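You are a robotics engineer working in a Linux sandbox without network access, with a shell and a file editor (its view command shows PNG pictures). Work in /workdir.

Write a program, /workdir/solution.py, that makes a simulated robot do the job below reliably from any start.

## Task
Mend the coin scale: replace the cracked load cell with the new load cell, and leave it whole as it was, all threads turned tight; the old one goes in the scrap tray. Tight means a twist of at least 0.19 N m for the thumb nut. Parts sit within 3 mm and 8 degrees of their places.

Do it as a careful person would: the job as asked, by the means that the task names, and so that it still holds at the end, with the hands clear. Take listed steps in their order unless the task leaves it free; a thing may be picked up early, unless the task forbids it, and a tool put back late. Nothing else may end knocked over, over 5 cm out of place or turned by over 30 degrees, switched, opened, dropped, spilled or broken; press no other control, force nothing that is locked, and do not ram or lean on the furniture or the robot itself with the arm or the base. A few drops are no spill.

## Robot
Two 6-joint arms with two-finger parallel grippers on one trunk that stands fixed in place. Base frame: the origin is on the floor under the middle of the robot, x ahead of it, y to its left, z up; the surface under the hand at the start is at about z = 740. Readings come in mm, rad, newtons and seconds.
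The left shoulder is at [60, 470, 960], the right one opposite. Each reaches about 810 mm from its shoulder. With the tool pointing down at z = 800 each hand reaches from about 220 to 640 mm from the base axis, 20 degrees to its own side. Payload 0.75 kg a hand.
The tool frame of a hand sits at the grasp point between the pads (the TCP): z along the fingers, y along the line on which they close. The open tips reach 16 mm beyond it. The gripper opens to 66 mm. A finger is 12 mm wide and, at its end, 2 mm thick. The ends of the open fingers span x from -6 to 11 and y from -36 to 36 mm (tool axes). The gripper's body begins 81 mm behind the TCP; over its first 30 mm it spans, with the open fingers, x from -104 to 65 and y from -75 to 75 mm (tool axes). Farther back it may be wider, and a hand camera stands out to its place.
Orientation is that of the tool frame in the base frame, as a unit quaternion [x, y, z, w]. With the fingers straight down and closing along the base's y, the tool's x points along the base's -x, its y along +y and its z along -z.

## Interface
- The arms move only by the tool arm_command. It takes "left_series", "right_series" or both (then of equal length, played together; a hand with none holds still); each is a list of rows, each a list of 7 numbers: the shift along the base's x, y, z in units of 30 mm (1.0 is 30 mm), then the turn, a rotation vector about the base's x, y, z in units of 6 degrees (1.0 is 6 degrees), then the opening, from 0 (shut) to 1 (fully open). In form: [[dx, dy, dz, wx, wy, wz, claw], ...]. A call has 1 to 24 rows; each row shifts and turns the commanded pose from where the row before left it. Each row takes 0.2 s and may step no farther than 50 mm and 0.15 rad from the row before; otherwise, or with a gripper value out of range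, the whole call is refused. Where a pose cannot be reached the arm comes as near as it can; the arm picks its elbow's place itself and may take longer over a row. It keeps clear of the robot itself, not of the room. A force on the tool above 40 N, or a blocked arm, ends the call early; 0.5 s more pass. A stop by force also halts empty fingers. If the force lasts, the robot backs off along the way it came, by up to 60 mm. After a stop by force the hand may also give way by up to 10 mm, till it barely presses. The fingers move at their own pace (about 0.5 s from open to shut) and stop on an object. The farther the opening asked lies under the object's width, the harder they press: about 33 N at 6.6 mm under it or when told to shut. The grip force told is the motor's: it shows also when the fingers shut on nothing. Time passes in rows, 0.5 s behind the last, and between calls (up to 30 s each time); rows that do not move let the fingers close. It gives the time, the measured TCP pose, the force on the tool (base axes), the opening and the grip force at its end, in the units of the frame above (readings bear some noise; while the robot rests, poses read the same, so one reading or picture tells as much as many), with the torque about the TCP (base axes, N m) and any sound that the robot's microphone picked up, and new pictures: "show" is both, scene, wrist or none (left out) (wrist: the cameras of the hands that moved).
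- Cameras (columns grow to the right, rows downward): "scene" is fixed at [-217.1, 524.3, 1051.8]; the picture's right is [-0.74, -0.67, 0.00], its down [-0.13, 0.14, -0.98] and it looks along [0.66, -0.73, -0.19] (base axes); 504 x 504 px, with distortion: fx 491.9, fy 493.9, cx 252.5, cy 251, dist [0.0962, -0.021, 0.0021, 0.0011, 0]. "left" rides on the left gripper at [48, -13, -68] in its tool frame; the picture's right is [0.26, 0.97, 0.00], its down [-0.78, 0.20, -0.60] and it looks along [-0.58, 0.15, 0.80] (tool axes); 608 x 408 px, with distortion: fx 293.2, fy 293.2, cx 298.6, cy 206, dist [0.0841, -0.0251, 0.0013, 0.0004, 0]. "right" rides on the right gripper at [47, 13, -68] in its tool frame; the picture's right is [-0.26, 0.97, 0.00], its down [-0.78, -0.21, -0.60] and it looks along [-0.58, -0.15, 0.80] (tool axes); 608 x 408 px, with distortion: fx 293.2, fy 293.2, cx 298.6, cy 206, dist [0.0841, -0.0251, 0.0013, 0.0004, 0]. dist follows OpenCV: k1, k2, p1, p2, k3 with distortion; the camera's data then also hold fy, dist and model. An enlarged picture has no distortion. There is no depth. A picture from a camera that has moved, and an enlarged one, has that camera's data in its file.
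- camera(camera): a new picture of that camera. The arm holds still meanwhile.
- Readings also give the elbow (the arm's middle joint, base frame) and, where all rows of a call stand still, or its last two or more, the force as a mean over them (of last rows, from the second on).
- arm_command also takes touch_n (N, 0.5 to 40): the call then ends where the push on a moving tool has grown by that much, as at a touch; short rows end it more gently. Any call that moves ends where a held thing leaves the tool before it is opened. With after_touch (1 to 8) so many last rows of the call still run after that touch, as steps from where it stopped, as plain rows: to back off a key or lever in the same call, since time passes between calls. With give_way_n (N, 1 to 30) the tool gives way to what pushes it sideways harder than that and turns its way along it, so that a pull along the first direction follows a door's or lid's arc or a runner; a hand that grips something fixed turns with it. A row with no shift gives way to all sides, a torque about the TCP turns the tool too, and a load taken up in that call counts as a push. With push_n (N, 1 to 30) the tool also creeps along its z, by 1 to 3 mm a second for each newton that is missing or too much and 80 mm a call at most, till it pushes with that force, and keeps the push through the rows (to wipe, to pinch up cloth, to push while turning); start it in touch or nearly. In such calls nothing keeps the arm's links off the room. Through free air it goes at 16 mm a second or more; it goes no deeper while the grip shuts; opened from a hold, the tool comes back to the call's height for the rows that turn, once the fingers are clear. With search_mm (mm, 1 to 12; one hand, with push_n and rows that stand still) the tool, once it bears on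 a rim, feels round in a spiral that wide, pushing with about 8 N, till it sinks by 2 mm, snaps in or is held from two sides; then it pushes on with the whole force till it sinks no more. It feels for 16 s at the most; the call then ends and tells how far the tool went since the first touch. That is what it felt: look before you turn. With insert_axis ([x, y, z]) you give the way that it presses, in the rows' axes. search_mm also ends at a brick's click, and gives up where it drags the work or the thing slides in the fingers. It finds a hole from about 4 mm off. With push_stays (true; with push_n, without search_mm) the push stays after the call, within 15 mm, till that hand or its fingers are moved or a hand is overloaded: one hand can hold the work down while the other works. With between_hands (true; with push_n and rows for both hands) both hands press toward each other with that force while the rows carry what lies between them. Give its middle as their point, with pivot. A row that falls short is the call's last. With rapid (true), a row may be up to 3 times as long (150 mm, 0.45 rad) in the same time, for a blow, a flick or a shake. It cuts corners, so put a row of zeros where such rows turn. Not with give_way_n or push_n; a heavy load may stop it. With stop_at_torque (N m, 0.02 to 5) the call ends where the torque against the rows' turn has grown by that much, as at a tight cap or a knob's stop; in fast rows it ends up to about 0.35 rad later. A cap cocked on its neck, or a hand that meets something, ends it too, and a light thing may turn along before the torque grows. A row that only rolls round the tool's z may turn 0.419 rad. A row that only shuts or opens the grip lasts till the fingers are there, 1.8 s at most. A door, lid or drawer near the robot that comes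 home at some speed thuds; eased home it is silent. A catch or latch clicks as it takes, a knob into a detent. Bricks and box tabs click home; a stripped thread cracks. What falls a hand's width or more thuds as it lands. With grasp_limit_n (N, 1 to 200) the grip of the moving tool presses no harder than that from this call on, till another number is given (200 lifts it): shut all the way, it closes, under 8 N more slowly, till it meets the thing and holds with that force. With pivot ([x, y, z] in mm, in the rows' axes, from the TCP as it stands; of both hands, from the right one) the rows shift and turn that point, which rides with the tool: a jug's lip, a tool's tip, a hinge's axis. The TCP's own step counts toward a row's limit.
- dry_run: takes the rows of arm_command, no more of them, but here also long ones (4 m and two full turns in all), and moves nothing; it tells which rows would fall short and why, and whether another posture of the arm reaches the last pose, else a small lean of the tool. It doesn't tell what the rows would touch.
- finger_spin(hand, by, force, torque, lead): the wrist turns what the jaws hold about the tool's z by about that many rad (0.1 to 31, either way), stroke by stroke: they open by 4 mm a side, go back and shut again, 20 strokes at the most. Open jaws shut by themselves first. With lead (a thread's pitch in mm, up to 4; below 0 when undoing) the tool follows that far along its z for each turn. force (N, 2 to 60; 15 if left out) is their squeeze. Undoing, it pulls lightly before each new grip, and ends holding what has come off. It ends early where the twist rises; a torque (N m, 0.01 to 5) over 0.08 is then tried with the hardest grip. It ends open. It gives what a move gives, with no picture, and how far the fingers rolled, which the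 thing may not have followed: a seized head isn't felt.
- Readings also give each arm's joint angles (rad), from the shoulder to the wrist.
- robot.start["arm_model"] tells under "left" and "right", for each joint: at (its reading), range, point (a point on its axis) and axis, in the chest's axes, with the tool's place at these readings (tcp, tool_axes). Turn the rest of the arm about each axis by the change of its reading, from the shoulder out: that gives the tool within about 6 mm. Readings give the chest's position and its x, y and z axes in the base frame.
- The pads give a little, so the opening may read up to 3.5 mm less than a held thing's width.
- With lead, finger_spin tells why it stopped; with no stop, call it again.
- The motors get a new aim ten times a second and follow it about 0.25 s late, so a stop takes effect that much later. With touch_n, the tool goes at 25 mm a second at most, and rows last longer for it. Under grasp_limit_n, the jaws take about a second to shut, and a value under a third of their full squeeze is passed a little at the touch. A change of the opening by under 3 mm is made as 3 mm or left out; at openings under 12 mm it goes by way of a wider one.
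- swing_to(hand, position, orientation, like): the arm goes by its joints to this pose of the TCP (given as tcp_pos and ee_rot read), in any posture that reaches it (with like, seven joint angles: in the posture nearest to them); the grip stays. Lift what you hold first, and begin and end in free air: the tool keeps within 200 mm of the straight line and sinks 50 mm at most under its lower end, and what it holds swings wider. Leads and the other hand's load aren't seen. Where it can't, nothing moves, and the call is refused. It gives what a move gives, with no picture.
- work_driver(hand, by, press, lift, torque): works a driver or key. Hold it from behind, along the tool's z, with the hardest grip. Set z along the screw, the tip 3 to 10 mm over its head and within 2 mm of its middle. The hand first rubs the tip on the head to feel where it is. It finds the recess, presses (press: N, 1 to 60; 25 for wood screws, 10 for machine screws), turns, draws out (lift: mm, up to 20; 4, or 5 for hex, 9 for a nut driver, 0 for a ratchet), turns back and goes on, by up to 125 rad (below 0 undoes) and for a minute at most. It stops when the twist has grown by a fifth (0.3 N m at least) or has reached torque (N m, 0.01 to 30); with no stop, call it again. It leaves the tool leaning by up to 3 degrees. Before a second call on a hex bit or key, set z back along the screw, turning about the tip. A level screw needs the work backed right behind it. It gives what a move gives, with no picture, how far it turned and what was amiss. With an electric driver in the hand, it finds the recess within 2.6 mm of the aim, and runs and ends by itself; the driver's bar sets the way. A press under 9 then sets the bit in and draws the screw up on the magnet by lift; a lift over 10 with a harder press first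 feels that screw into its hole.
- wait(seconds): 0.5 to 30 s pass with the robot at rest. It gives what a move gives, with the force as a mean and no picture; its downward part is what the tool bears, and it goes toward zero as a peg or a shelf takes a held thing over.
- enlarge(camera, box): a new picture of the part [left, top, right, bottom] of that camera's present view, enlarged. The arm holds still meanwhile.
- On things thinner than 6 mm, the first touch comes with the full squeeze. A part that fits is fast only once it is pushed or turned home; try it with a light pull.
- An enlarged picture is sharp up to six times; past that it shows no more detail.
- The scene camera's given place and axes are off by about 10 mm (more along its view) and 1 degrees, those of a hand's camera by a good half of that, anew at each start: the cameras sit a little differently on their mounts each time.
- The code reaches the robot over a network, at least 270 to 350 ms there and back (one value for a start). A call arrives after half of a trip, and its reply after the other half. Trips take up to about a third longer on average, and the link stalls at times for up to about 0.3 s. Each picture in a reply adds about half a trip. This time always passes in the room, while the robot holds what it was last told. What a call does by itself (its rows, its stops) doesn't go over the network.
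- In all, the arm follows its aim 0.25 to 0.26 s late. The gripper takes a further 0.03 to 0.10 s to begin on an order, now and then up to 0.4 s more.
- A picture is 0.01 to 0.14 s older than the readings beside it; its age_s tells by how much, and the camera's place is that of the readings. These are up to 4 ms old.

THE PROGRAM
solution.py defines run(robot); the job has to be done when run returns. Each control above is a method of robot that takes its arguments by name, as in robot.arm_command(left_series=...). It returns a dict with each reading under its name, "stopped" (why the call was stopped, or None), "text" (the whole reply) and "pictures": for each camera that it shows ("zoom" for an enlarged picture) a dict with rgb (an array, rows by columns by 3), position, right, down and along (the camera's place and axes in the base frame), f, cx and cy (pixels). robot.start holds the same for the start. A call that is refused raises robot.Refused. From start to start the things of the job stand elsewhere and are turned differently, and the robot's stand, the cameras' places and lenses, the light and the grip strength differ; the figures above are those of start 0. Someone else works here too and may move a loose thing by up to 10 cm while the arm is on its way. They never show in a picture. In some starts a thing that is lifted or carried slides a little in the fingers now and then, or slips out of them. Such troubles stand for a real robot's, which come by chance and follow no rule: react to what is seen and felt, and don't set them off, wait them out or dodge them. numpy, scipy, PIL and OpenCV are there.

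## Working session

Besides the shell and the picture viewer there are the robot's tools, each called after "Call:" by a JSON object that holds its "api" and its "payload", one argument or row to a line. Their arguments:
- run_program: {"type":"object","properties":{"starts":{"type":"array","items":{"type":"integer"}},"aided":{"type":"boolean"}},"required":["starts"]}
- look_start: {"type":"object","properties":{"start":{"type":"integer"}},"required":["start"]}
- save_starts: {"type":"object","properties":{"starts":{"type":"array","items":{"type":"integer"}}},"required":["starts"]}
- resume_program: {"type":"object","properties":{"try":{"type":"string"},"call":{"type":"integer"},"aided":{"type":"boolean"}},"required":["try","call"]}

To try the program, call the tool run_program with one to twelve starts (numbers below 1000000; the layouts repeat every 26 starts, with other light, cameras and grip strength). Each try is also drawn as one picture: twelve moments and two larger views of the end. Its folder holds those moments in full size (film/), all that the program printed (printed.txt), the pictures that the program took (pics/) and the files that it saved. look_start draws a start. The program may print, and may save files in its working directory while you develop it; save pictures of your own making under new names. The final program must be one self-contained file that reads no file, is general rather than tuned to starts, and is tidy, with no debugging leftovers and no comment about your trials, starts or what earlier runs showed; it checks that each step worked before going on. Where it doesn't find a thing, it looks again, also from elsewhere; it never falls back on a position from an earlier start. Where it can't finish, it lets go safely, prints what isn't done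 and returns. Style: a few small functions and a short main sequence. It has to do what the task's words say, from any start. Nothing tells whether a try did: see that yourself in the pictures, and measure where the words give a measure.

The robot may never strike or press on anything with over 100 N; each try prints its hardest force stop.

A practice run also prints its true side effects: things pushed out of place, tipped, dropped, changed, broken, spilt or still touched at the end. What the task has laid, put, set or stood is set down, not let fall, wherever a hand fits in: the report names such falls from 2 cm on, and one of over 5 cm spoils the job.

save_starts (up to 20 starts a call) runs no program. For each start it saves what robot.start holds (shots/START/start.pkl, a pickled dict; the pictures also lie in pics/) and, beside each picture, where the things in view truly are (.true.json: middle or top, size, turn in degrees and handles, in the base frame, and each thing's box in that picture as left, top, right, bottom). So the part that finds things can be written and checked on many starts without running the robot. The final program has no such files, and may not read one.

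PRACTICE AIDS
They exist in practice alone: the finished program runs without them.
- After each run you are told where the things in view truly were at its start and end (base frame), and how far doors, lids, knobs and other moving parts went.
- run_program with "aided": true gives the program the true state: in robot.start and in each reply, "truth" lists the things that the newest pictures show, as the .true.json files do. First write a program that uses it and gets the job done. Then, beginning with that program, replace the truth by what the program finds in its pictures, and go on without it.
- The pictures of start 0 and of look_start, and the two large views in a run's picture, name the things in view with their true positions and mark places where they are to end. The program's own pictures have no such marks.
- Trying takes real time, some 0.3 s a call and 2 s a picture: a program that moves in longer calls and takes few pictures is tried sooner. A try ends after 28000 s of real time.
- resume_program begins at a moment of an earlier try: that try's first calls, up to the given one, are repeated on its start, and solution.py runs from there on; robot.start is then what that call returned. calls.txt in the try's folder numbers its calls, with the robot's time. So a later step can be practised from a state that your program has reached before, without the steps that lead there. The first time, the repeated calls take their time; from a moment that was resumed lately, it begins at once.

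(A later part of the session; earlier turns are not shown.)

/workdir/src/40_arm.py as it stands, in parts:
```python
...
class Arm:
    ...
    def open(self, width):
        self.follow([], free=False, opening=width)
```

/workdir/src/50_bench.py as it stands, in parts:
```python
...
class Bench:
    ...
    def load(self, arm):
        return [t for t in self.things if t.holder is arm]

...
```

```bash
cd /workdir; cat src/30_photo.py; cat dev/log.py; cat exp/e11.py; cat tools/build.py
```

```text
# ---------------------------------------------------------------- finding a known shape in a picture

FAINT, PAD, WIDE = 0.015, 90, (8, 6, 4, 3, 2, 2, 1.4, 1, 1)
# Tests on the logs of green over red, of green over blue, and of the brightness over the board's.
COLOURS = {'board': lambda a, b, c: np.hypot(a - 0.08, b - 0.27) < 0.11,
           'wood': lambda a, b, c: np.hypot(a + 0.27, b - 0.36) < 0.16,
           'green': lambda a, b, c: (a > 0.25) & (b > 0.08),
           'blue': lambda a, b, c: (a > 0.2) & (b < -0.15) & (c > -0.9),
           'brass': lambda a, b, c: (b > 0.45) & (a < -0.05),
           'red': lambda a, b, c: (a < -0.35) & (b < 0.25),
           'grey': lambda a, b, c: np.hypot(a, b) < 0.2,
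           'black': lambda a, b, c: c < -0.35}


class Photo:
    """A picture; poses here are in the camera's axes (right, down, along)."""

    def __init__(self, picture):
        self.rgb = np.asarray(picture['rgb'])
        self.size = np.array(self.rgb.shape[1::-1])
        self.focus = np.array([picture['f'], picture.get('fy', picture['f'])])
        self.middle = np.array([picture['cx'], picture['cy']])
        self.dist = np.array(picture.get('dist', np.zeros(5)), float)
        self.told = np.eye(4)
        self.told[:3] = np.column_stack([picture[k] for k in ('right', 'down', 'along', 'position')])
        self.told[:3, :3] = Rotation.from_matrix(self.told[:3, :3]).as_matrix()
        self.smooth = cv2.GaussianBlur(self.rgb.astype(np.float32), (0, 0), 0.8)
        level = cv2.GaussianBlur(self.smooth, (0, 0), 6) + 30
        gx, gy = (cv2.Sobel(self.smooth, cv2.CV_32F, *d, scale=1 / 8) / level for d in ((1, 0), (0, 1)))
        self.slopes = np.dstack([(gx * gx).mean(2), (gx * gy).mean(2), (gy * gy).mean(2)])
        red, green, blue = np.moveaxis(np.log(self.smooth + 12), 2, 0)
        self.tint, self.maps = np.dstack([green - red, green - blue, green]), {}
        board = np.hypot(green - red - 0.08, green - blue - 0.27) < 0.16
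        self.tint -= np.median(self.tint[board], 0) - [0.08, 0.27, 0] if board.sum() > 5000 else [0, 0, 4.9]

    def colour(self, name):
        return COLOURS[name](*np.moveaxis(self.tint, 2, 0))

    def cover(self, blockers):
        """The pixels that these (shape, pose, margin) cover."""
        mask = np.zeros(self.rgb.shape[:2], np.uint8)
        for points in (carry(T, corners) for shape, T, _ in blockers for corners in shape.corners):
            if points[:, 2].min() > 2:
                cv2.fillConvexPoly(mask, cv2.convexHull(self.project(points).astype(np.int32)), 1)
        return cv2.dilate(mask, np.ones((9, 9), np.uint8)) > 0

    def project(self, points):
        xy = points[:, :2] / points[:, 2:].clip(1)
        r2 = (xy ** 2).sum(1, keepdims=True).clip(None, 2)
        k1, k2, p1, p2 = self.dist[:4]
        xy = xy * (1 + k1 * r2 + k2 * r2 ** 2 + 2 * (xy @ [p2, p1]).clip(-1, 1)[:, None]) + r2 * [p2, p1]
        return xy * self.focus + self.middle

    def rays(self, pixels):
        K = np.array([[self.focus[0], 0, self.middle[0]], [0, self.focus[1], self.middle[1]], [0, 0, 1]])
        xy = cv2.undistortPoints(np.array(pixels, float).reshape(-1, 1, 2), K, self.dist).reshape(-1, 2)
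        return np.c_[xy, np.ones(len(xy))]

    def inside(self, pixels, border=3):
        return ((pixels > border) & (pixels < self.size - 1 - border)).all(-1)

    @staticmethod
    def edginess(slopes, nx, ny):
        """The tone's slope across the direction (nx, ny), less that along it."""
        xx, xy, yy = np.moveaxis(slopes, -1, 0)
        across = (xx * nx * nx + 2 * xy * nx * ny + yy * ny * ny).clip(0)
        return (np.sqrt(across) - 1.5 * np.sqrt((xx + yy - across).clip(0))).clip(0)

    def profile(self, pixels, normals, offsets):
        grid = (pixels[:, None] + normals[:, None] * offsets[:, None]).astype(np.float32)
        slopes = cv2.remap(self.slopes, grid[..., 0], grid[..., 1], cv2.INTER_CUBIC)
        return self.edginess(slopes, normals[:, :1], normals[:, 1:])

    def edge_maps(self, blur):
        """How near each pixel is to an edge, for twelve directions of the edge."""
        if blur not in self.maps:
            maps = []
            for a in np.arange(12) * np.pi / 12:
                e = self.edginess(self.slopes, np.cos(a), np.sin(a)).astype(np.float32) ** 2
                e = cv2.dilate(e / (e + FAINT ** 2), np.ones((3, 3)))
                maps.append(cv2.GaussianBlur(e, (0, 0), blur) - 0.6 * cv2.GaussianBlur(e, (0, 0), 3 * blur + 2))
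            self.maps[blur] = np.pad(np.array(maps), ((0, 0), (PAD, PAD), (PAD, PAD)))
        return self.maps[blur]

    def outline(self, shape, T, blockers=()):
        """The shape's visible edge points, with their pixels, normals and weights."""
        index = shape.seen_from(inv(T)[:3, 3])
        points = carry(T, shape.points[index])
        pixels = self.project(points)
        keep = self.inside(pixels)
        keep[keep] = ~hidden(points[keep], blockers)
        index, pixels = index[keep], pixels[keep]
        along = 10 * (self.project(carry(T, shape.points[index] + 0.1 * shape.steps[index])) - pixels)
        length = norm(along, axis=1) + 1e-9
        return shape.points[index], pixels, along[:, ::-1] * [1, -1] / length[:, None], (length / 4).clip(None, 1.5)


def scan(photo, shape, T, blockers, reach, blur=2):
    """Slide the shape's outline over the picture; gives the best score and that shift in pixels."""
    _, pixels, normals, weights = photo.outline(shape, T, blockers)
    if len(pixels) < 12:
        return 0, np.zeros(2)
    maps, reach = photo.edge_maps(blur), int(min(reach, PAD - 2)) // 2 * 2
    bins = np.round(np.arctan2(normals[:, 1], normals[:, 0]) * 12 / np.pi).astype(int) % 12
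    total = np.zeros((reach + 1, reach + 1), np.float32)
    for (u, v), b, w in zip(np.round(pixels).astype(int) + PAD, bins, weights.astype(np.float32)):
        total += w * maps[b, v - reach:v + reach + 1:2, u - reach:u + reach + 1:2]
    v, u = np.unravel_index(total.argmax(), total.shape)
    return total.max() / (weights.sum() + 10), np.array([u, v]) * 2.0 - reach


def edge_pull(photo, T, outline, width):
    """Normal equations that draw the outline onto the edges within about width pixels of it."""
    points, pixels, normals, weights = outline
    offsets = np.arange(-np.ceil(2.5 * width + 1), np.ceil(2.5 * width + 1) + 0.1, 0.5)
    e = photo.profile(pixels, normals, offsets)
    before, here, after = e[:, :-2], e[:, 1:-1], e[:, 2:]
    where = offsets[1:-1] + 0.25 * (after - before) / (2 * here - before - after).clip(1e-6)
    likely = ((here > before) & (here >= after)) * here ** 2 / (here ** 2 + FAINT ** 2)
    likely = likely * np.sqrt(here / (here + 4 * FAINT)) * np.exp(-0.5 * (where / width).clip(-9, 9) ** 2)
    total = likely.sum(1)
    miss = (likely * where.clip(-99, 99)).sum(1) / (total + 1e-9)
    w = weights * total / (total + 0.1) / width ** 2
    moves = [T @ pose(d[:3], d[3:]) for d in 0.01 * np.eye(6)]
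    J = np.column_stack([((photo.project(carry(M, points)) - pixels) * normals).sum(1) * 100 for M in moves])
    support = (weights * (total / (total + 0.1))).sum()
    return J.T @ (J * w[:, None]), J.T @ (w * miss), support / (weights.sum() + 5)


def settle(views, T, guess, spread, widths=(4, 3, 2, 2, 1.4, 1.4, 1, 1, 0.8, 0.8)):
    """Fit one pose to views (photo, shape, blockers, to the camera's axes), held near guess by spread (own axes).

    Gives the pose, the share of the outline that found an edge, and the pose's covariance."""
    prior = np.diag(1 / np.square(spread, dtype=float))
    outlines = None
    for k, width in enumerate(widths):
        if k % 3 == 0:
            outlines = [photo.outline(shape, V @ T, blockers) for photo, shape, blockers, V in views]
        H, g, shares = prior.copy(), prior @ six(inv(T) @ guess), [0]
        for (photo, _, _, V), (points, _, normals, weights) in zip(views, outlines):
            if len(points) > 5:
                outline = points, photo.project(carry(V @ T, points)), normals, weights
                h, pull, share = edge_pull(photo, V @ T, outline, width)
                H, g, shares = H + h, g + pull, shares + [share]
        step = np.linalg.solve(H, g)
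        T = T @ pose(step[:3], step[3:])
    return T, sum(shares) / len(views), inv(H)


def find(photo, shape, guess, blockers, spread, reach=0):
    """Fit a shape near its guessed pose, also after sliding it by up to reach pixels."""
    starts = [guess]
    if reach > 4:
        depth = carry(guess, shape.points)[:, 2].mean()
        starts.append(pose(np.r_[scan(photo, shape, guess, blockers, reach)[1] * depth / photo.focus, 0]) @ guess)
    return max((settle([(photo, shape, blockers, SAME)], T, guess, spread) for T in starts), key=lambda fit: fit[1])


def blobs(mask, near, count=6):
    """The middles of the mask's patches, large ones in parts, from the pixel near outward."""
    mask = cv2.morphologyEx(mask.astype(np.uint8), cv2.MORPH_OPEN, np.ones((3, 3), np.uint8))
    pixels, middles = np.argwhere(mask)[:, ::-1], []
    while len(pixels) and len(middles) < count:
        patch = norm(pixels - pixels[norm(pixels - near, axis=1).argmin()], axis=1) < 70
        middles += [pixels[patch].mean(0)] * int(patch.sum() > 30)
        pixels = pixels[~patch]
    return middles


def hidden(points, blockers):
    """Which points, in the camera's axes, lie behind one of the blockers (shape, pose, margin)."""
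    behind = points[:, 2] < 20
    for shape, T, margin in blockers:
        behind |= shape.hides(inv(T)[:3, 3], carry(inv(T), points), margin)
    return behind


def hunt(photo, view, shape, anchor, pixels, blockers, spread, rests=(SAME,)):
    """Fits of a shape whose point anchor shows near one of the pixels, in one of its rests and with any yaw.

    The first of the blockers are the fingers; on the others it may lie."""
    camera, tries, heights = inv(view), [], np.arange(64, -1, -4)
    for pixel, rest in product(pixels, rests):
        ray, point, scores = photo.rays([pixel])[0], carry(rest, anchor), []
        slope = camera[2, :3] @ ray
        if slope > -0.3:
            continue
        floor = (heights * hidden(np.outer((heights - camera[2, 3]) / slope, ray), blockers[1:])).max()
        depth = (floor + point[2] - camera[2, 3]) / slope
        for yaw in range(0, 360, 9):
            T = view @ at(*carry(camera, depth * ray), yaw) @ pose(-point) @ rest
            score, shift = scan(photo, shape, T, blockers[:1], 26, 3)
            scores.append((score, pose(np.r_[shift * depth / photo.focus, 0]) @ T))
        tries += sorted(scores, key=lambda t: -t[0])[:3]
    best = [T for _, T in sorted(tries, key=lambda t: -t[0])[:5 + len(rests)]]
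    return sorted((settle([(photo, shape, blockers, SAME)], T, T, spread, WIDE) for T in best), key=lambda fit: -fit[1])
# ================================================================ development only
import pickle,time,os,traceback,base64,zlib
np.set_printoptions(suppress=True,precision=2,linewidth=220)
_f=open('log.txt','w');LOG=[];CALL=[0,0.0];TRUTH={}
def say(*a): print('[%d %.0fs]'%tuple(CALL),*a,file=_f,flush=True)
class Spy:
    def __init__(s,r): s._r=r;s.start=r.start;s.Refused=r.Refused
    def __getattr__(s,n):
        f=getattr(s._r,n)
        def g(**kw):
            CALL[0]+=1;r=f(**kw);CALL[1]=r.get('clock',CALL[1])
            t=r.get('truth')
            if t: TRUTH['t']=t if isinstance(t,list) else t['things']
            if n in('camera','enlarge'): LOG.append(dict(kind='shot',call=CALL[0]))
            if n not in('arm_command','camera','wait','enlarge') or r.get('stopped') or 'sound' in r.get('text',''): say(n,{k:v for k,v in kw.items() if 'series' not in k},'->',' | '.join(l for l in r['text'].split('\n') if not l.startswith(('left_','right_','chest','clock'))))
            return r
        return g
def truth(name):
    return [t for t in TRUTH.get('t',[]) if t['name']==name]
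def s6(T): return np.r_[T[:3,3],turn_of(at(yaw=-yaw_of(T))@T)[:2],yaw_of(T)]
def wrap(cls,name,after):
    f=getattr(cls,name) if cls else globals()[name]
    def g(*a,**k):
        r=f(*a,**k);after(r,*a,**k);return r
    if cls: setattr(cls,name,g)
    else: globals()[name]=g
FIT=[None]
def _photo(r,arm): r.call=CALL[0];r.hand=arm.name;r.width=round(arm.width)
wrap(Arm,'photo',_photo)
def _find(r,photo,shape,guess,blockers,spread,reach=0):
    FIT[0]=r;LOG.append(dict(kind='fit',call=photo.call,hand=photo.hand,T=r[0],guess=guess,share=r[1],px=photo.outline(shape,r[0],blockers)[1].astype(np.float32),px0=photo.outline(shape,guess,blockers)[1].astype(np.float32),spread=spread,reach=reach))
wrap(None,'find',_find)
_learn=Arm.learn
def learn(arm,seen,noise):
    m=gap(arm.now,seen);ok=_learn(arm,seen,noise);say('  scale',arm.name,'share %.2f'%FIT[0][1],'miss',m,'sd',np.sqrt(np.diag(noise)),'' if ok else 'REFUSED');return ok
Arm.learn=learn
def _sight(r,bench,arm,photo,start=None):
    if not r: say('  scale not seen, share %.2f'%FIT[0][1],len(LOG[-1]['px']))
    LOG.append(dict(kind='look',call=photo.call,hand=arm.name,view=arm.view,mount=arm.mount,q=arm.q,width=arm.width,things=[(t.name,t.pose,t.holder and t.holder.name,t.seated) for t in bench.things],truth=TRUTH.get('t')))
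wrap(Bench,'sight_scale',_sight)
def _spot(r,bench,arm,photo,thing,*a,**k):
    L=LOG[-1];say('  spot',thing.name,'held' if thing.holder else '',r,'share %.2f'%FIT[0][1],'n',len(L['px']),'moved',six(inv(L['guess'])@L['T']),'at',s6(arm.now@thing.pose if thing.holder else thing.pose))
wrap(Bench,'spot',_spot)
def _disc(r,thing,sights,turns):
    say('  discover',thing.name,r,s6(thing.pose),'up',thing.pose[2,:3],'truth',[(t['centre'],t['yaw']) for t in truth(thing.name)])
    LOG.append(dict(kind='disc',call=CALL[0],name=thing.name,pose=thing.pose,found=r,sights=[(p.call,p.hand,[(NAMES.get(id(s),p.width),T,m) for s,T,m in b],v) for p,b,v in sights]))
    for p,b,v in sights if r else (): LOG.append(dict(kind='fit',call=p.call,hand=p.hand,T=v@thing.pose,guess=v@thing.pose,share=evidence(thing,thing.pose,(p,b,v)),px=p.outline(thing.shape,v@thing.pose,b)[1]))
NAMES={id(globals()[k]):k for k in 'BASE CELL PLATE NUT CARRIER SCOOP TRAY'.split()}
wrap(None,'discover',_disc)
def _hunt(r,photo,view,shape,anchor,pixels,blockers,spread,rests=None):
    say('  hunt',len(pixels),[round(f[1],2) for f in r])
wrap(None,'hunt',_hunt)
def _follow(r,arm,path,free=True,**o):
    if not len(path): return
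    LOG.append(dict(kind='move',call=CALL[0],hand=arm.name,aim=arm.aim,q=arm.q,goal=path[-1],lag=arm.lag,sag=arm.sag,free=free,stop=r,J=arm.forward(arm.q)[1],T=arm.forward(arm.q)[0],width=arm.width,F=arm.force,M=arm.moment,n=len(path),opts=o))
    g=arm.placed(path[-1]);say('move',arm.name,len(path),'to',g[:3,3],'err',gap(g,arm.now),'off',((arm.aim-arm.q)*1000).round(),'F',arm.force,'M',arm.moment,'w',arm.width,o or '',r or '')
wrap(Arm,'follow',_follow)
def _open(r,arm,width,**o): say('open',arm.name,width,'->',arm.width,arm.reply[arm.name+'_grasp_force'],'F',arm.force,'M',arm.moment,'at',arm.now[:3,3])
wrap(Arm,'open',_open)
def snapshot(bench,tag):
    S=dict(arms=[{k:v for k,v in a.__dict__.items() if k not in('robot','reply')} for a in bench.arms],free=bench.free,things=[{k:(v and v.name if k=='holder' else v) for k,v in t.__dict__.items() if k in('pose','seated','holder','lost','seat','width')} for t in bench.things],call=CALL[0])
    LOG.append(dict(kind='snap',tag=tag,call=CALL[0],state=S));say('=== snapshot',tag)
def restore(bench,blob):
    S=pickle.loads(zlib.decompress(base64.b64decode(blob)))
    for a,d in zip(bench.arms,S['arms']):
        a.__dict__.update(d)
        if 'short' not in d: a.lag=np.sign(a.lag);a.sag=np.zeros(6)
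    bench.free=S['free'];CALL[0]=S['call']
    for t,d in zip(bench.things,S['things']):
        t.__dict__.update(d);t.lost=d.get('lost',t.pose is None);t.holder=t.holder and [a for a in bench.arms if a.name==t.holder][0]
def harness(main):
    def run(robot):
        t=time.process_time()
        try: main(Spy(robot))
        except Exception: say(traceback.format_exc());print(traceback.format_exc()[-600:])
        finally: say('cpu',time.process_time()-t);pickle.dump(LOG,open('log.pkl','wb'))
    return run
def _route(r,bench,thing,places):
    say('ROUTE',thing.name,r[0].name,'tilts %d %d'%(180-tilt_of(thing.pose@r[1]),180-tilt_of(r[2]@r[1])),'up',thing.pose[2,:3].round(1),r[2][2,:3].round(1),'grip at',r[1][:3,3],'x',r[1][:3,0],'from',s6(thing.pose),'to',s6(r[2]),'whole' if r[3] else 'half')
wrap(None,'route',_route)
def _spin(r,s,bench,nut): say('SPINNER',s.arm.name,'lean',s.lean,'span',s.span,'middle',s.middle)
wrap(Spinner,'__init__',_spin)
def _meas(r,s,photo): say('HEIGHT %.2f'%s.height,r,'yaw',s.yaw)
wrap(Spinner,'spot',_meas)
def _swing(r,s,angle,step,down=0,**o): say('SWING %.0f step %d down %.1f -> yaw %.1f'%(angle,step,down,s.yaw),'off',gap(s.hand(s.yaw),s.arm.now))
wrap(Spinner,'swing',_swing)
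def _ho(r,bench,arm,thing,seat): say('OVER',thing.name,'depth',thing.depth,gap(seat,arm.now@thing.pose))
wrap(None,'height_over',_ho)
def _tight(r,s,torque): say('TIGHT',s.nut.seat[0,3],torque,'turned %.0f'%r,'height %.2f'%s.height)
wrap(Spinner,'tighten',_tight)
_init=Trouble.__init__
def _tr(s,*a): say('TROUBLE',*a,[f.name for f in traceback.extract_stack()[-8:-1] if f.name!='g']);_init(s,*a)
Trouble.__init__=_tr
BENCH=[None];STEP=[0];SKIP=[0];BLOB=globals().get('BLOB')
_attempt,_survey=attempt,survey
def attempt(bench,step,*things):
    STEP[0]+=1
    if STEP[0]<=SKIP[0]: return
    _attempt(bench,step,*things);snapshot(bench,'s%d'%STEP[0]);say('DONE',STEP[0],step.__name__,things[0].name)
def survey(bench):
    if BLOB:
        restore(bench,BLOB);SKIP[0]=int(TAG[1:])
        for a in bench.arms: a.read(a.robot.start)
    else: _survey(bench);snapshot(bench,'s0')
run=harness(run)
"""build.py [exp.py] [run tag]  -> solution.py; without arguments the final program"""
import sys,glob,pickle,zlib,base64
parts=[open(f).read().strip('\n') for f in sorted(glob.glob('/workdir/src/*.py'))]
if len(sys.argv)>1:
    parts.append(open('/workdir/dev/log.py').read())
    if len(sys.argv)>2:
        L=pickle.load(open(sorted(glob.glob(f'/workdir/runs/{sys.argv[2]}*'))[0]+'/log.pkl','rb'))
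        e=[e for e in L if e['kind']=='snap' and e['tag']==sys.argv[3]][-1]
        parts.append('BLOB=%r'%base64.b64encode(zlib.compress(pickle.dumps(e['state']))));print('resume at call',e['call']);parts.insert(-2,parts.pop()+';TAG=%r'%sys.argv[3])
    parts.append(open(sys.argv[1]).read())
open('/workdir/solution.py','w').write('\n\n\n'.join(parts)+'\n')
compile(open('/workdir/solution.py').read(),'s','exec')
```

```bash
cd /workdir; cat tools/moves.py; cat tmp/a3.py; ls runs | tail -30; cat tools/fake.py | head -150
```

```text
"""moves.py RUN a b : joint-level view of the moves"""
import sys,glob,pickle,numpy as np
np.set_printoptions(suppress=True,precision=1,linewidth=220,formatter={'float':lambda v:'%5.0f'%v})
L=pickle.load(open(sorted(glob.glob(f'/workdir/runs/{sys.argv[1]}*'))[0]+'/log.pkl','rb'));prev=None
for e in L:
    if e['kind']=='move' and int(sys.argv[2])<=e['call']<=int(sys.argv[3]):
        print(e['call'],e['hand'][0],'n%-2d'%e['n'],'q',(e['q'][:5]*1000),'miss',(e['q']-e['goal'])[:5]*1000,'off',(e['aim']-e['q'])[:5]*1000,'sag',e['sag'][1:3]*1000,'lag',e['lag'][1:3],'dz%5.1f'%(e['J'][2]@(e['q']-e['goal'])),'Fz%5.1f'%e['F'][2],'w%.0f'%e['width'],'F' if e['free'] else '')
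exec(open('/workdir/tools/dev.py').read())
np.set_printoptions(formatter={'float':lambda v:'%5.1f'%v})
for d in sorted(glob.glob('/workdir/runs/020_*')):
    if not os.path.exists(d+'/log.pkl'): continue
    L=pickle.load(open(d+'/log.pkl','rb'))
    for h in ('left','right'):
        M=[e for e in L if e['kind']=='move' and e['hand']==h];A=[];y=[];E=[];k=0
        for e in M:
            if e['stop'] or e['q'][2]<0.4 or (e['free'] and norm((e['J']@(e['q']-e['goal']))[:3])>14): break
            k+=e['free']
            if k>10 and e['free'] and e['n']>3 and (np.abs(e['lag'])>0.9)[1:3].all():
                lev=e['J'][2];u=e['q']-e['aim']+DROOP*lev+e['lag']*(PLAY+DRAG*abs(lev))
                Ji=inv(e['J']);B=np.eye(6);B[3:,3:]=e['T'][:3,:3]
                A.append(np.c_[Ji@B*1000,-np.diag(DROOP*lev)[:,1:3]*1000,-np.diag(e['lag']*(PLAY+DRAG*abs(lev)))*1000]);y.append(u*1000);E.append(e['q'][2])
        if len(y)<12: continue
        A=np.array(A);y=np.array(y);E=np.array(E);X=A.reshape(-1,A.shape[2]);p=np.linalg.solve(X.T@X+np.diag([.1]*6+[10]*8),X.T@y.ravel());r=y-A@p
        print(d[-2:],h[0],'%3d'%len(y),'c',p[:6],'droop',p[6:8],'fric',p[8:],'raw',np.sqrt((y**2).mean(0)),'res',r.std(0),'e<.7 %d'%(E<.7).sum(),r[E<.7].std(0)[1:3] if (E<.7).sum()>2 else '')
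012_start13
013_start13
014_start13
015_start13
016_start13
017_start13
018_start0
018_start13
018_start2
018_start6
019_start0
019_start1
019_start13
019_start14
019_start2
019_start22
019_start3
019_start6
020_start40
020_start41
020_start42
020_start43
020_start44
020_start45
020_start46
020_start47
020_start48
020_start49
020_start50
020_start51
"""fake.py START... : runs solution.py against a kinematic stand-in with stubbed vision (logic check only)
EV=slipK (K-th lift), move ; REST=index into UPRIGHT+TOPPLED+ON_END"""
import sys,os,pickle,glob,json,types,numpy as np
os.makedirs('/workdir/tmp/fake',exist_ok=True);os.chdir('/workdir/tmp/fake')
exec(compile(open('/workdir/solution.py').read(),'solution.py','exec'))
EV=os.environ.get('EV','');rng=np.random.default_rng(int(os.environ.get('SEED',0)));ALL=UPRIGHT+TOPPLED+ON_END
class Refused(Exception): pass
def flat(t,P):
    old=t.pose;t.pose=P;M=P@t.middle;M=nudged(M,np.r_[0,0,0,t.slant(2)]);t.pose=old
    h=t.size[2]/2 if abs(M[2,2])>0.9 else t.size[0]/2 if t.shape is NUT else np.abs(M[2,:3])@t.size/2
    return M@inv(t.middle),M[2,3]-h
class Fake:
    Refused=Refused
    def __init__(s,n):
        s.start=pickle.load(open(f'/workdir/shots/{n}/start.pkl','rb'));s.r={k:v for k,v in s.start.items() if k!='pictures'};T={}
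        for f in glob.glob(f'/workdir/shots/{n}/pics/*.true.json'):
            for t in json.load(open(f))['things']: T[t['name']]=t
        s.o=np.r_[T['coin scale base']['centre'][:2],749];s.b=Bench(s);t=T['new load cell']
        s.b.new.pose=at(*(np.array(t['centre'])-s.o)[:2],0,t['yaw']+90);s.b.tray.pose=at(-115,-250);s.b.new.lost=s.b.tray.lost=False;s.b.free[2:-4,2:-2]=True
        s.turns={};s.cmd={};s.lifts=0
        for a in s.b.arms: a.base=at(*-s.o);s.cmd[a.name]=a.forward(a.aim)[0];a.w=66
        for t in s.b.nuts: t.turns=0;t.on=True
    def floor(s,t,P):
        if norm(gap(t.seat,P)[:2])<5: return t.seat[2,3]+(0 if t not in s.b.nuts else min(t.turns,6))
        return 4 if norm(gap(s.b.tray.pose,P@t.middle)[:2])<40 else 0
    def somewhere(s,t,xy,rest):
        for k in range(999):
            P=at(*(xy+rng.normal(0,15+k/3,2)),0,rng.uniform(0,360))@t.resting([rest])[0];pts=carry(P,t.shape.points)
            if pts[:,0].min()>-185 and pts[:,0].max()<90 and not any(sh.holds(carry(inv(Q),pts),float(os.environ.get('GAP',12))) for sh,Q in obstacles(s.b,[t])): return P
    def arm_command(s,stop_at_torque=None,rapid=False,touch_n=None,**kw):
        stop=None
        for a in s.b.arms:
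            rows=kw.get(a.name+'_series')
            if rows is None: continue
            assert 1<=len(rows)<=24
            for r in rows:
                r=np.array(r);k=3 if rapid else 1;s.r['clock']+=0.2
                assert norm(r[:3])*30<=50*k and norm(r[3:6])*6<=8.594*k and 0<=r[6]<=1,r
                s.cmd[a.name]=nudged(s.cmd[a.name],np.r_[r[:3]*30,r[3:6]*6]);aim=a.inverse(s.cmd[a.name],a.q);lev=a.forward(aim)[1][2]
                c=aim-DROOP*lev+rng.normal(0,0.001,6);band=PLAY+DRAG*abs(lev);before=a.now;a.q=np.clip(a.q,c-band,c+band)
                if (a.q<a.limits[:,0]).any() or (a.q>a.limits[:,1]).any(): print('LIMIT',a.name,a.q,s.r['clock']);sys.exit()
                want=r[6]*66;held=s.b.load(a)
                if held and want>held[0].width:
                    t=held[0];t.holder=None;P,low=flat(t,a.now@t.pose);f=s.floor(t,P)
                    if low-f>3: print('FALL',t.name,low-f)
                    t.pose=raised(P,f-low);held=[]
                    if t in s.b.nuts and f>50: t.pose[:2,3]=t.seat[:2,3]
                if not held and want<a.w:
                    for t in sorted(s.b.things[:-1],key=lambda t:-t.size[0]):
                        G=inv(t.pose)@a.now;p=carry(G,[(0,0,12)]);w=t.across(G)
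                        if not t.holder and want<w<a.w and t.shape.holds(p,1): t.pose,t.holder,t.width=inv(G),a,w;t.pose=t.squared();held=[t];t.z0=a.now[2,3];t.up=False;break
                a.w=held[0].width-0.6 if held else want
                for t in held:
                    P=a.now@t.pose
                    if t in s.b.nuts and norm(gap(t.seat,P)[:2])<5 and P[2,3]<67.5:
                        d=yaw_of(a.now@inv(before))/360;t.turns=min(6.0,t.turns+d)
                        if d<0 and stop_at_torque and t.turns<-stop_at_torque/3: stop='torque';t.turns-=d
                    f=s.floor(t,P);low=flat(t,P)[1]
                    if low<f or (t in s.b.nuts and t.turns<5.9): a.q=a.solve(raised(a.now,f-low))
                    if not t.up and a.now[2,3]>t.z0+14:
                        t.up=True;s.lifts+=1
                        if f'slip{s.lifts},' in EV+',':
                            P=a.now@t.pose;t.holder=None;t.pose=s.somewhere(t,P[:2,3],ALL[int(os.environ.get('REST',0))]);a.w=0;stop='slipped';print('SLIP',t.name,t.pose[:2,3].round())
                if not held and carry(a.now,PALM.points)[:,2].min()<-2: print('PALM',s.r['clock'])
                if stop: break
            T=a.forward(a.q)[0];s.r[a.name+'_tcp_pos']=T[:3,3];s.r[a.name+'_ee_rot']=Rotation.from_matrix(T[:3,:3]).as_quat()
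            q=np.zeros(7);q[JOINTS]=a.q;s.r[a.name+'_joint angles']=q;s.r[a.name+'_gripper_width']=a.w
        s.r['clock']+=0.85
        if 'move' in EV and not hasattr(s,'moved') and s.lifts>=6 and any(norm(gap(a.now,s.b.new.pose)[:3])<150 for a in s.b.arms):
            s.moved=1;s.b.new.pose=s.somewhere(s.b.new,s.b.new.pose[:2,3]+rng.normal(0,50,2),ALL[0]);print('MOVED',s6(s.b.new.pose).round())
        return dict(s.r,stopped=stop,text='')
    def camera(s,camera): s.r['clock']+=0.9;return dict(s.r,pictures={camera:None},text='')
class Photo:
    def __init__(s,p): pass
def twin(t): return F.b.things[B[0].things.index(t)]
def true(t): return t.holder.now@t.pose if t.holder else t.pose
def spot(b,arm,photo,t,guess,spread,reach=0):
    P=true(twin(t));P=inv(arm.now)@P if t.holder else P
    if t.shape is NUT: P=P@at(yaw=yaw_of(inv(P)@guess))
    ok=norm(gap(P,guess)[:3])<3+3*max(spread[:3]) and norm(gap(P,guess)[3:])<25
    if ok: t.pose=P
    say('  spot',t.name,ok);return ok
def discover(t,sights,turns):
    P=true(twin(t));ok=any(norm(gap(P,inv(v))[:2])<190 for _,_,v in sights)
    if ok: t.pose=P@at(yaw=np.degrees(np.arctan2(-P[2,0],P[2,1]))) if t.shape is NUT else P
    say('  discover',t.name,ok);return ok
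B=[None]
def chart(b,arm,photo): b.free[2:-4,2:-2]=True
def calibrate_camera(arm): arm.mount=np.eye(4);return True
def find_scale(b,arm): B[0]=b;arm.base=at(*-F.o);return True
Bench.spot,Bench.chart,Bench.sight_scale=spot,chart,lambda *a:True
for n in map(int,sys.argv[1:]):
    rng=np.random.default_rng(n+100*int(os.environ.get('SEED',0)));_f=open(f'log_{n}.txt','w');F=Fake(n);t0=time.time();run(F)
    good=all(norm(gap(t.seat,true(t))[:3+3*(t.shape is not NUT)])<4 for t in F.b.things[1:-1]) and in_tray(F.b,F.b.old)
    print(n,'OK' if good else [(t.name.split()[-1],true(t)[:3,3].round(),round(yaw_of(true(t)))) for t in F.b.things],'%.0fs'%F.r['clock'],'calls',CALL[0],'cpu %.0f'%(time.time()-t0),[round(t.turns,2) for t in F.b.nuts],flush=True);CALL[0]=STEP[0]=0
```

```bash
cd /workdir; cat tools/dev.py; grep -n "TROUBLE\|DONE" runs/020_start44/log.txt | head -8; python3 - <<'E'
import pickle
L=pickle.load(open('/workdir/shots/0/start.pkl','rb'))
import json
for h in ('left',): print(json.dumps(L['arm_model'][h]))
E
```

```text
import sys,glob,pickle,json,os
_src=''.join(open(f).read()+'\n\n' for f in sorted(glob.glob('/workdir/src/*.py')))
exec(compile(_src,'srcall','exec'))
np.set_printoptions(suppress=True,precision=2,linewidth=200)
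def draw(photo,items,k=2,gamma=0.8,crop=None):
    im=((photo.rgb[...,::-1]/255.)**gamma*255).astype(np.uint8)
    im=cv2.resize(im,None,fx=k,fy=k,interpolation=cv2.INTER_CUBIC)
    cols=[(0,0,255),(0,255,255),(255,0,255),(255,255,0),(0,255,0),(255,128,0),(255,255,255)]
    for i,it in enumerate(items):
        shape,T=it[:2];bl=it[2] if len(it)>2 else ()
        _,px,n,w=photo.outline(shape,T,bl)
        for p in (px+0.5)*k-0.5: cv2.circle(im,tuple(np.round(p*16).astype(int)),12,cols[i%7],-1,cv2.LINE_AA,4)
    if crop: im=im[crop[1]*k:crop[3]*k,crop[0]*k:crop[2]*k]
    return im
def tile(ims,n,out='/workdir/tmp/a.png'):
    H=max(i.shape[0] for i in ims); W=max(i.shape[1] for i in ims)
    ims=[cv2.copyMakeBorder(i,0,H-i.shape[0],0,W-i.shape[1],0) for i in ims]
    while len(ims)%n: ims.append(ims[0]*0)
    cv2.imwrite(out,np.vstack([np.hstack(ims[i:i+n]) for i in range(0,len(ims),n)]))
def label(im,t):
    im=np.ascontiguousarray(im);cv2.putText(im,str(t),(5,20),0,0.6,(0,0,0),4);cv2.putText(im,str(t),(5,20),0,0.6,(0,255,255),1);return im
def rectify(photo,T,o,ex,ey,rx,ry,k=8,grid=10,gamma=0.8):
    """plane o+a*ex+b*ey of the frame T (->camera)"""
    a=np.arange(rx[0],rx[1],1/k);b=np.arange(ry[1],ry[0],-1/k)
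    A,B=np.meshgrid(a,b);P=np.array(o)+A.reshape(-1,1)*ex+B.reshape(-1,1)*ey
    uv=photo.project(carry(T,P)).astype(np.float32).reshape(*A.shape,2)
    im=cv2.remap(((photo.rgb[...,::-1]/255.)**gamma*255).astype(np.uint8),uv[...,0],uv[...,1],cv2.INTER_CUBIC)
    ov=im.copy()
    for g in np.arange(np.ceil(rx[0]/grid)*grid,rx[1],grid):
        u=int(round((g-rx[0])*k));cv2.line(ov,(u,0),(u,im.shape[0]),(0,0,255),1);cv2.putText(im,'%g'%g,(u+2,12),0,0.4,(0,255,255),1);cv2.putText(ov,'%g'%g,(u+2,12),0,0.4,(0,255,255),1)
    for g in np.arange(np.ceil(ry[0]/grid)*grid,ry[1],grid):
        v=int(round((ry[1]-g)*k));cv2.line(ov,(0,v),(im.shape[1],v),(0,0,255),1);cv2.putText(im,'%g'%g,(2,v-2),0,0.4,(0,255,255),1);cv2.putText(ov,'%g'%g,(2,v-2),0,0.4,(0,255,255),1)
    return cv2.addWeighted(im,0.6,ov,0.4,0)
def TT(p,R):
    T=np.eye(4);T[:3,:3]=R;T[:3,3]=p;return T
def merge(items):
    class S(Shape):
        def __init__(s): pass
    m=S();m.planes=[];m.corners=[]
    m.points=np.vstack([carry(T,s.points) for s,T in items]);m.steps=np.vstack([s.steps@T[:3,:3].T for s,T in items]);m.normals=np.vstack([s.normals@T[:3,:3].T for s,T in items]);m.sharp=np.concatenate([s.sharp for s,T in items])
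    for s,T in items: m.planes+=[p@inv(T) for p in s.planes]
    return m
def lock(ph,shape,T0,c=(0,50,60),bl=(),spread=[20,20,20,5,5,5],reach=70):
    best=None;c=carry(T0,[c])[0]
    for dz in (-15,0,15):
      for rz in (-4,0,4):
        T=pose(c/norm(c)*dz+c,(0,0,rz))@pose(-c)@T0;sc,sh=scan(ph,shape,T,bl,reach,3)
        T=pose(np.r_[sh*c[2]/ph.focus[0],0])@T
        r=settle([(ph,shape,bl,SAME)],T,T0,spread,widths=(8,6,4,3,2,2,1.4,1,1))
        if best is None or r[1]>best[1]: best=r
    return best
X,Y,Z=np.eye(3)
from scipy.spatial import cKDTree
def match(photo,shape,T,bl,width):
    points,pixels,normals,weights=photo.outline(shape,T,bl)
    offsets=np.arange(-np.ceil(2.5*width+1),np.ceil(2.5*width+1)+0.1,0.5)
    e=photo.profile(pixels,normals,offsets)
    before,here,after=e[:,:-2],e[:,1:-1],e[:,2:]
    where=offsets[1:-1]+0.25*(after-before)/(2*here-before-after).clip(1e-6)
    likely=((here>before)&(here>=after))*here**2/(here**2+FAINT**2)
    likely=likely*np.sqrt(here/(here+4*FAINT))*np.exp(-0.5*(where/width).clip(-9,9)**2)
    total=likely.sum(1);miss=(likely*where.clip(-99,99)).sum(1)/(total+1e-9)
    return points,pixels,normals,weights*total/(total+0.1),miss
def bundle(build,par,free,groups,widths,sd=2.0,verbose=True):
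    """build(par)->dict of shapes; groups: [key,[photos],T,blockers]"""
    par=dict(par)
    for width in widths:
        sh=build(par);D={k:[] for k in sh}
        for f in free:
            p2=dict(par);p2[f]+=0.05;s2=build(p2)
            for k in sh:
                a,b=sh[k],s2[k];ta=a.steps/norm(a.steps,axis=1)[:,None];tb=b.steps/norm(b.steps,axis=1)[:,None]
                _,nn=cKDTree(b.points).query(a.points,k=6);d=b.points[nn]-a.points[:,None];t=tb[nn]
                d-=t*(d*t).sum(2,keepdims=True);cost=norm(d,axis=2)+5*(1-np.abs((t*ta[:,None]).sum(2)));j=cost.argmin(1);d=d[np.arange(len(d)),j];d[cost.min(1)>0.12]=0
                D[k].append(d/0.05)
        n=len(free);N=n+6*len(groups);H=np.eye(N)*1e-4;g=np.zeros(N);H[:n,:n]+=np.eye(n)/sd**2;res=[]
        for gi,G in enumerate(groups):
            key,phs,T,bl=G;tree=cKDTree(sh[key].points)
            for ph in phs:
                if len(ph.outline(sh[key],T,bl)[0])<6: continue
                pts,px,nr,w,miss=match(ph,sh[key],T,bl,width);idx=tree.query(pts)[1]
                J=np.zeros((len(pts),N))
                for i in range(n): J[:,i]=((ph.project(carry(T,pts+0.01*D[key][i][idx]))-px)*nr).sum(1)*100
                for i,d in enumerate(0.01*np.eye(6)): J[:,n+6*gi+i]=((ph.project(carry(T@pose(d[:3],d[3:]),pts))-px)*nr).sum(1)*100
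                H+=J.T@(J*w[:,None]);g+=J.T@(w*miss);res.append(np.sqrt((w*miss**2).sum()/w.sum()))
        x=np.linalg.solve(H,g)
        for i,f in enumerate(free): par[f]+=x[i]
        for gi,G in enumerate(groups): G[2]=G[2]@pose(x[n+6*gi:n+6*gi+3],x[n+6*gi+3:n+6*gi+6])
        if verbose: print(width,'rms',np.mean(res).round(3),'maxstep',np.abs(x[:n]).max().round(2),flush=True)
    s=np.sqrt(np.diag(inv(H)))
    print({f:(round(float(par[f]),2),round(float(s[i]),2)) for i,f in enumerate(free)})
    return par
def loadpic(f):
    d=json.load(open(f+'.json'));d['rgb']=cv2.imread(f+'.png')[...,::-1].copy();return Photo(d)
MOUNT0={}
for h,s in (('left',-1),('right',1)):
    M=np.eye(4);M[:3]=np.array([[-.256*s,.967,0],[-.776,-.205*s,-.596],[-.576,-.153*s,.803],[47.5,12.7*s,-67.1]]).T
    M[:3,:3]=Rotation.from_matrix(M[:3,:3]).as_matrix();MOUNT0[h]=M
def calib(h,vs):
    views=[(ph,fingers(round(w,1),8),(),SAME) for ph,w in vs];best=None
    for dz in range(-24,25,6):
        T=pose((0,0,dz))@inv(MOUNT0[h]);sc,sh=scan(views[0][0],views[0][1],T,(),60,3);T=pose(np.r_[sh*(97+dz)/293,0])@T
        r=settle(views,T,inv(MOUNT0[h]),[6,6,6,.5,.5,.5],widths=(8,6,4,3,2,2,1.4,1,1))
        if best is None or r[1]>best[1]: best=r
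    return best[0]
74:[53 113s] DONE 1 put_aside coin scoop
98:[72 144s] DONE 2 put_aside scoop carrier
186:[116 247s] DONE 3 unscrew thumb nut
290:[168 390s] TROUBLE the thumb nut is not in the fingers ['run', 'attempt', 'attempt', 'unscrew', 'undo', 'check_grip', 'lose']
403:[242 612s] TROUBLE the thumb nut is nowhere to be seen ['_run_code', '<module>', 'run', 'run', 'attempt', 'attempt', 'search']
516:[316 850s] TROUBLE the thumb nut is nowhere to be seen ['_run_code', '<module>', 'run', 'run', 'attempt', 'attempt', 'search']
629:[390 1082s] TROUBLE the thumb nut is nowhere to be seen ['_run_code', '<module>', 'run', 'run', 'attempt', 'attempt', 'search']
746:[468 1328s] TROUBLE the thumb nut is nowhere to be seen ['_run_code', '<module>', 'run', 'run', 'attempt', 'attempt', 'search']
{"at": [1.03987, 0.14312, 0.00017, 1.30359, 0.00209, 1.71671, 1.0369], "range": [[-3.05433, 3.05433], [-1.81514, 1.22173], [0.0, 0.0], [0.03491, 3.10669], [-3.05433, 3.05433], [-1.8326, 2.19911], [-3.05433, 3.05433]], "point": [[60.0, 470.0, -48.1], [60.0, 470.0, 0.0], [60.0, 470.0, 0.0], [111.5, 382.3, 288.4], [212.0, 211.1, 313.2], [262.3, 125.6, 325.6], [260.9, 127.4, 220.9]], "axis": [[0.0, 0.0, -1.0], [0.8623, 0.5064, 0.0], [0.0, 0.0, 0.0], [0.8623, 0.5064, 0.0], [-0.5025, 0.8557, -0.1238], [0.8624, 0.5061, -0.0022], [0.0129, -0.0178, 0.9998]], "slides": [false, false, false, false, false, false, false], "tcp": [259.8, 129.1, 125.9], "tool_axes": [[-0.9999, 0.0023, 0.0122], [0.0025, 0.9998, 0.0177], [-0.0121, 0.0178, -0.9998]]}
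```

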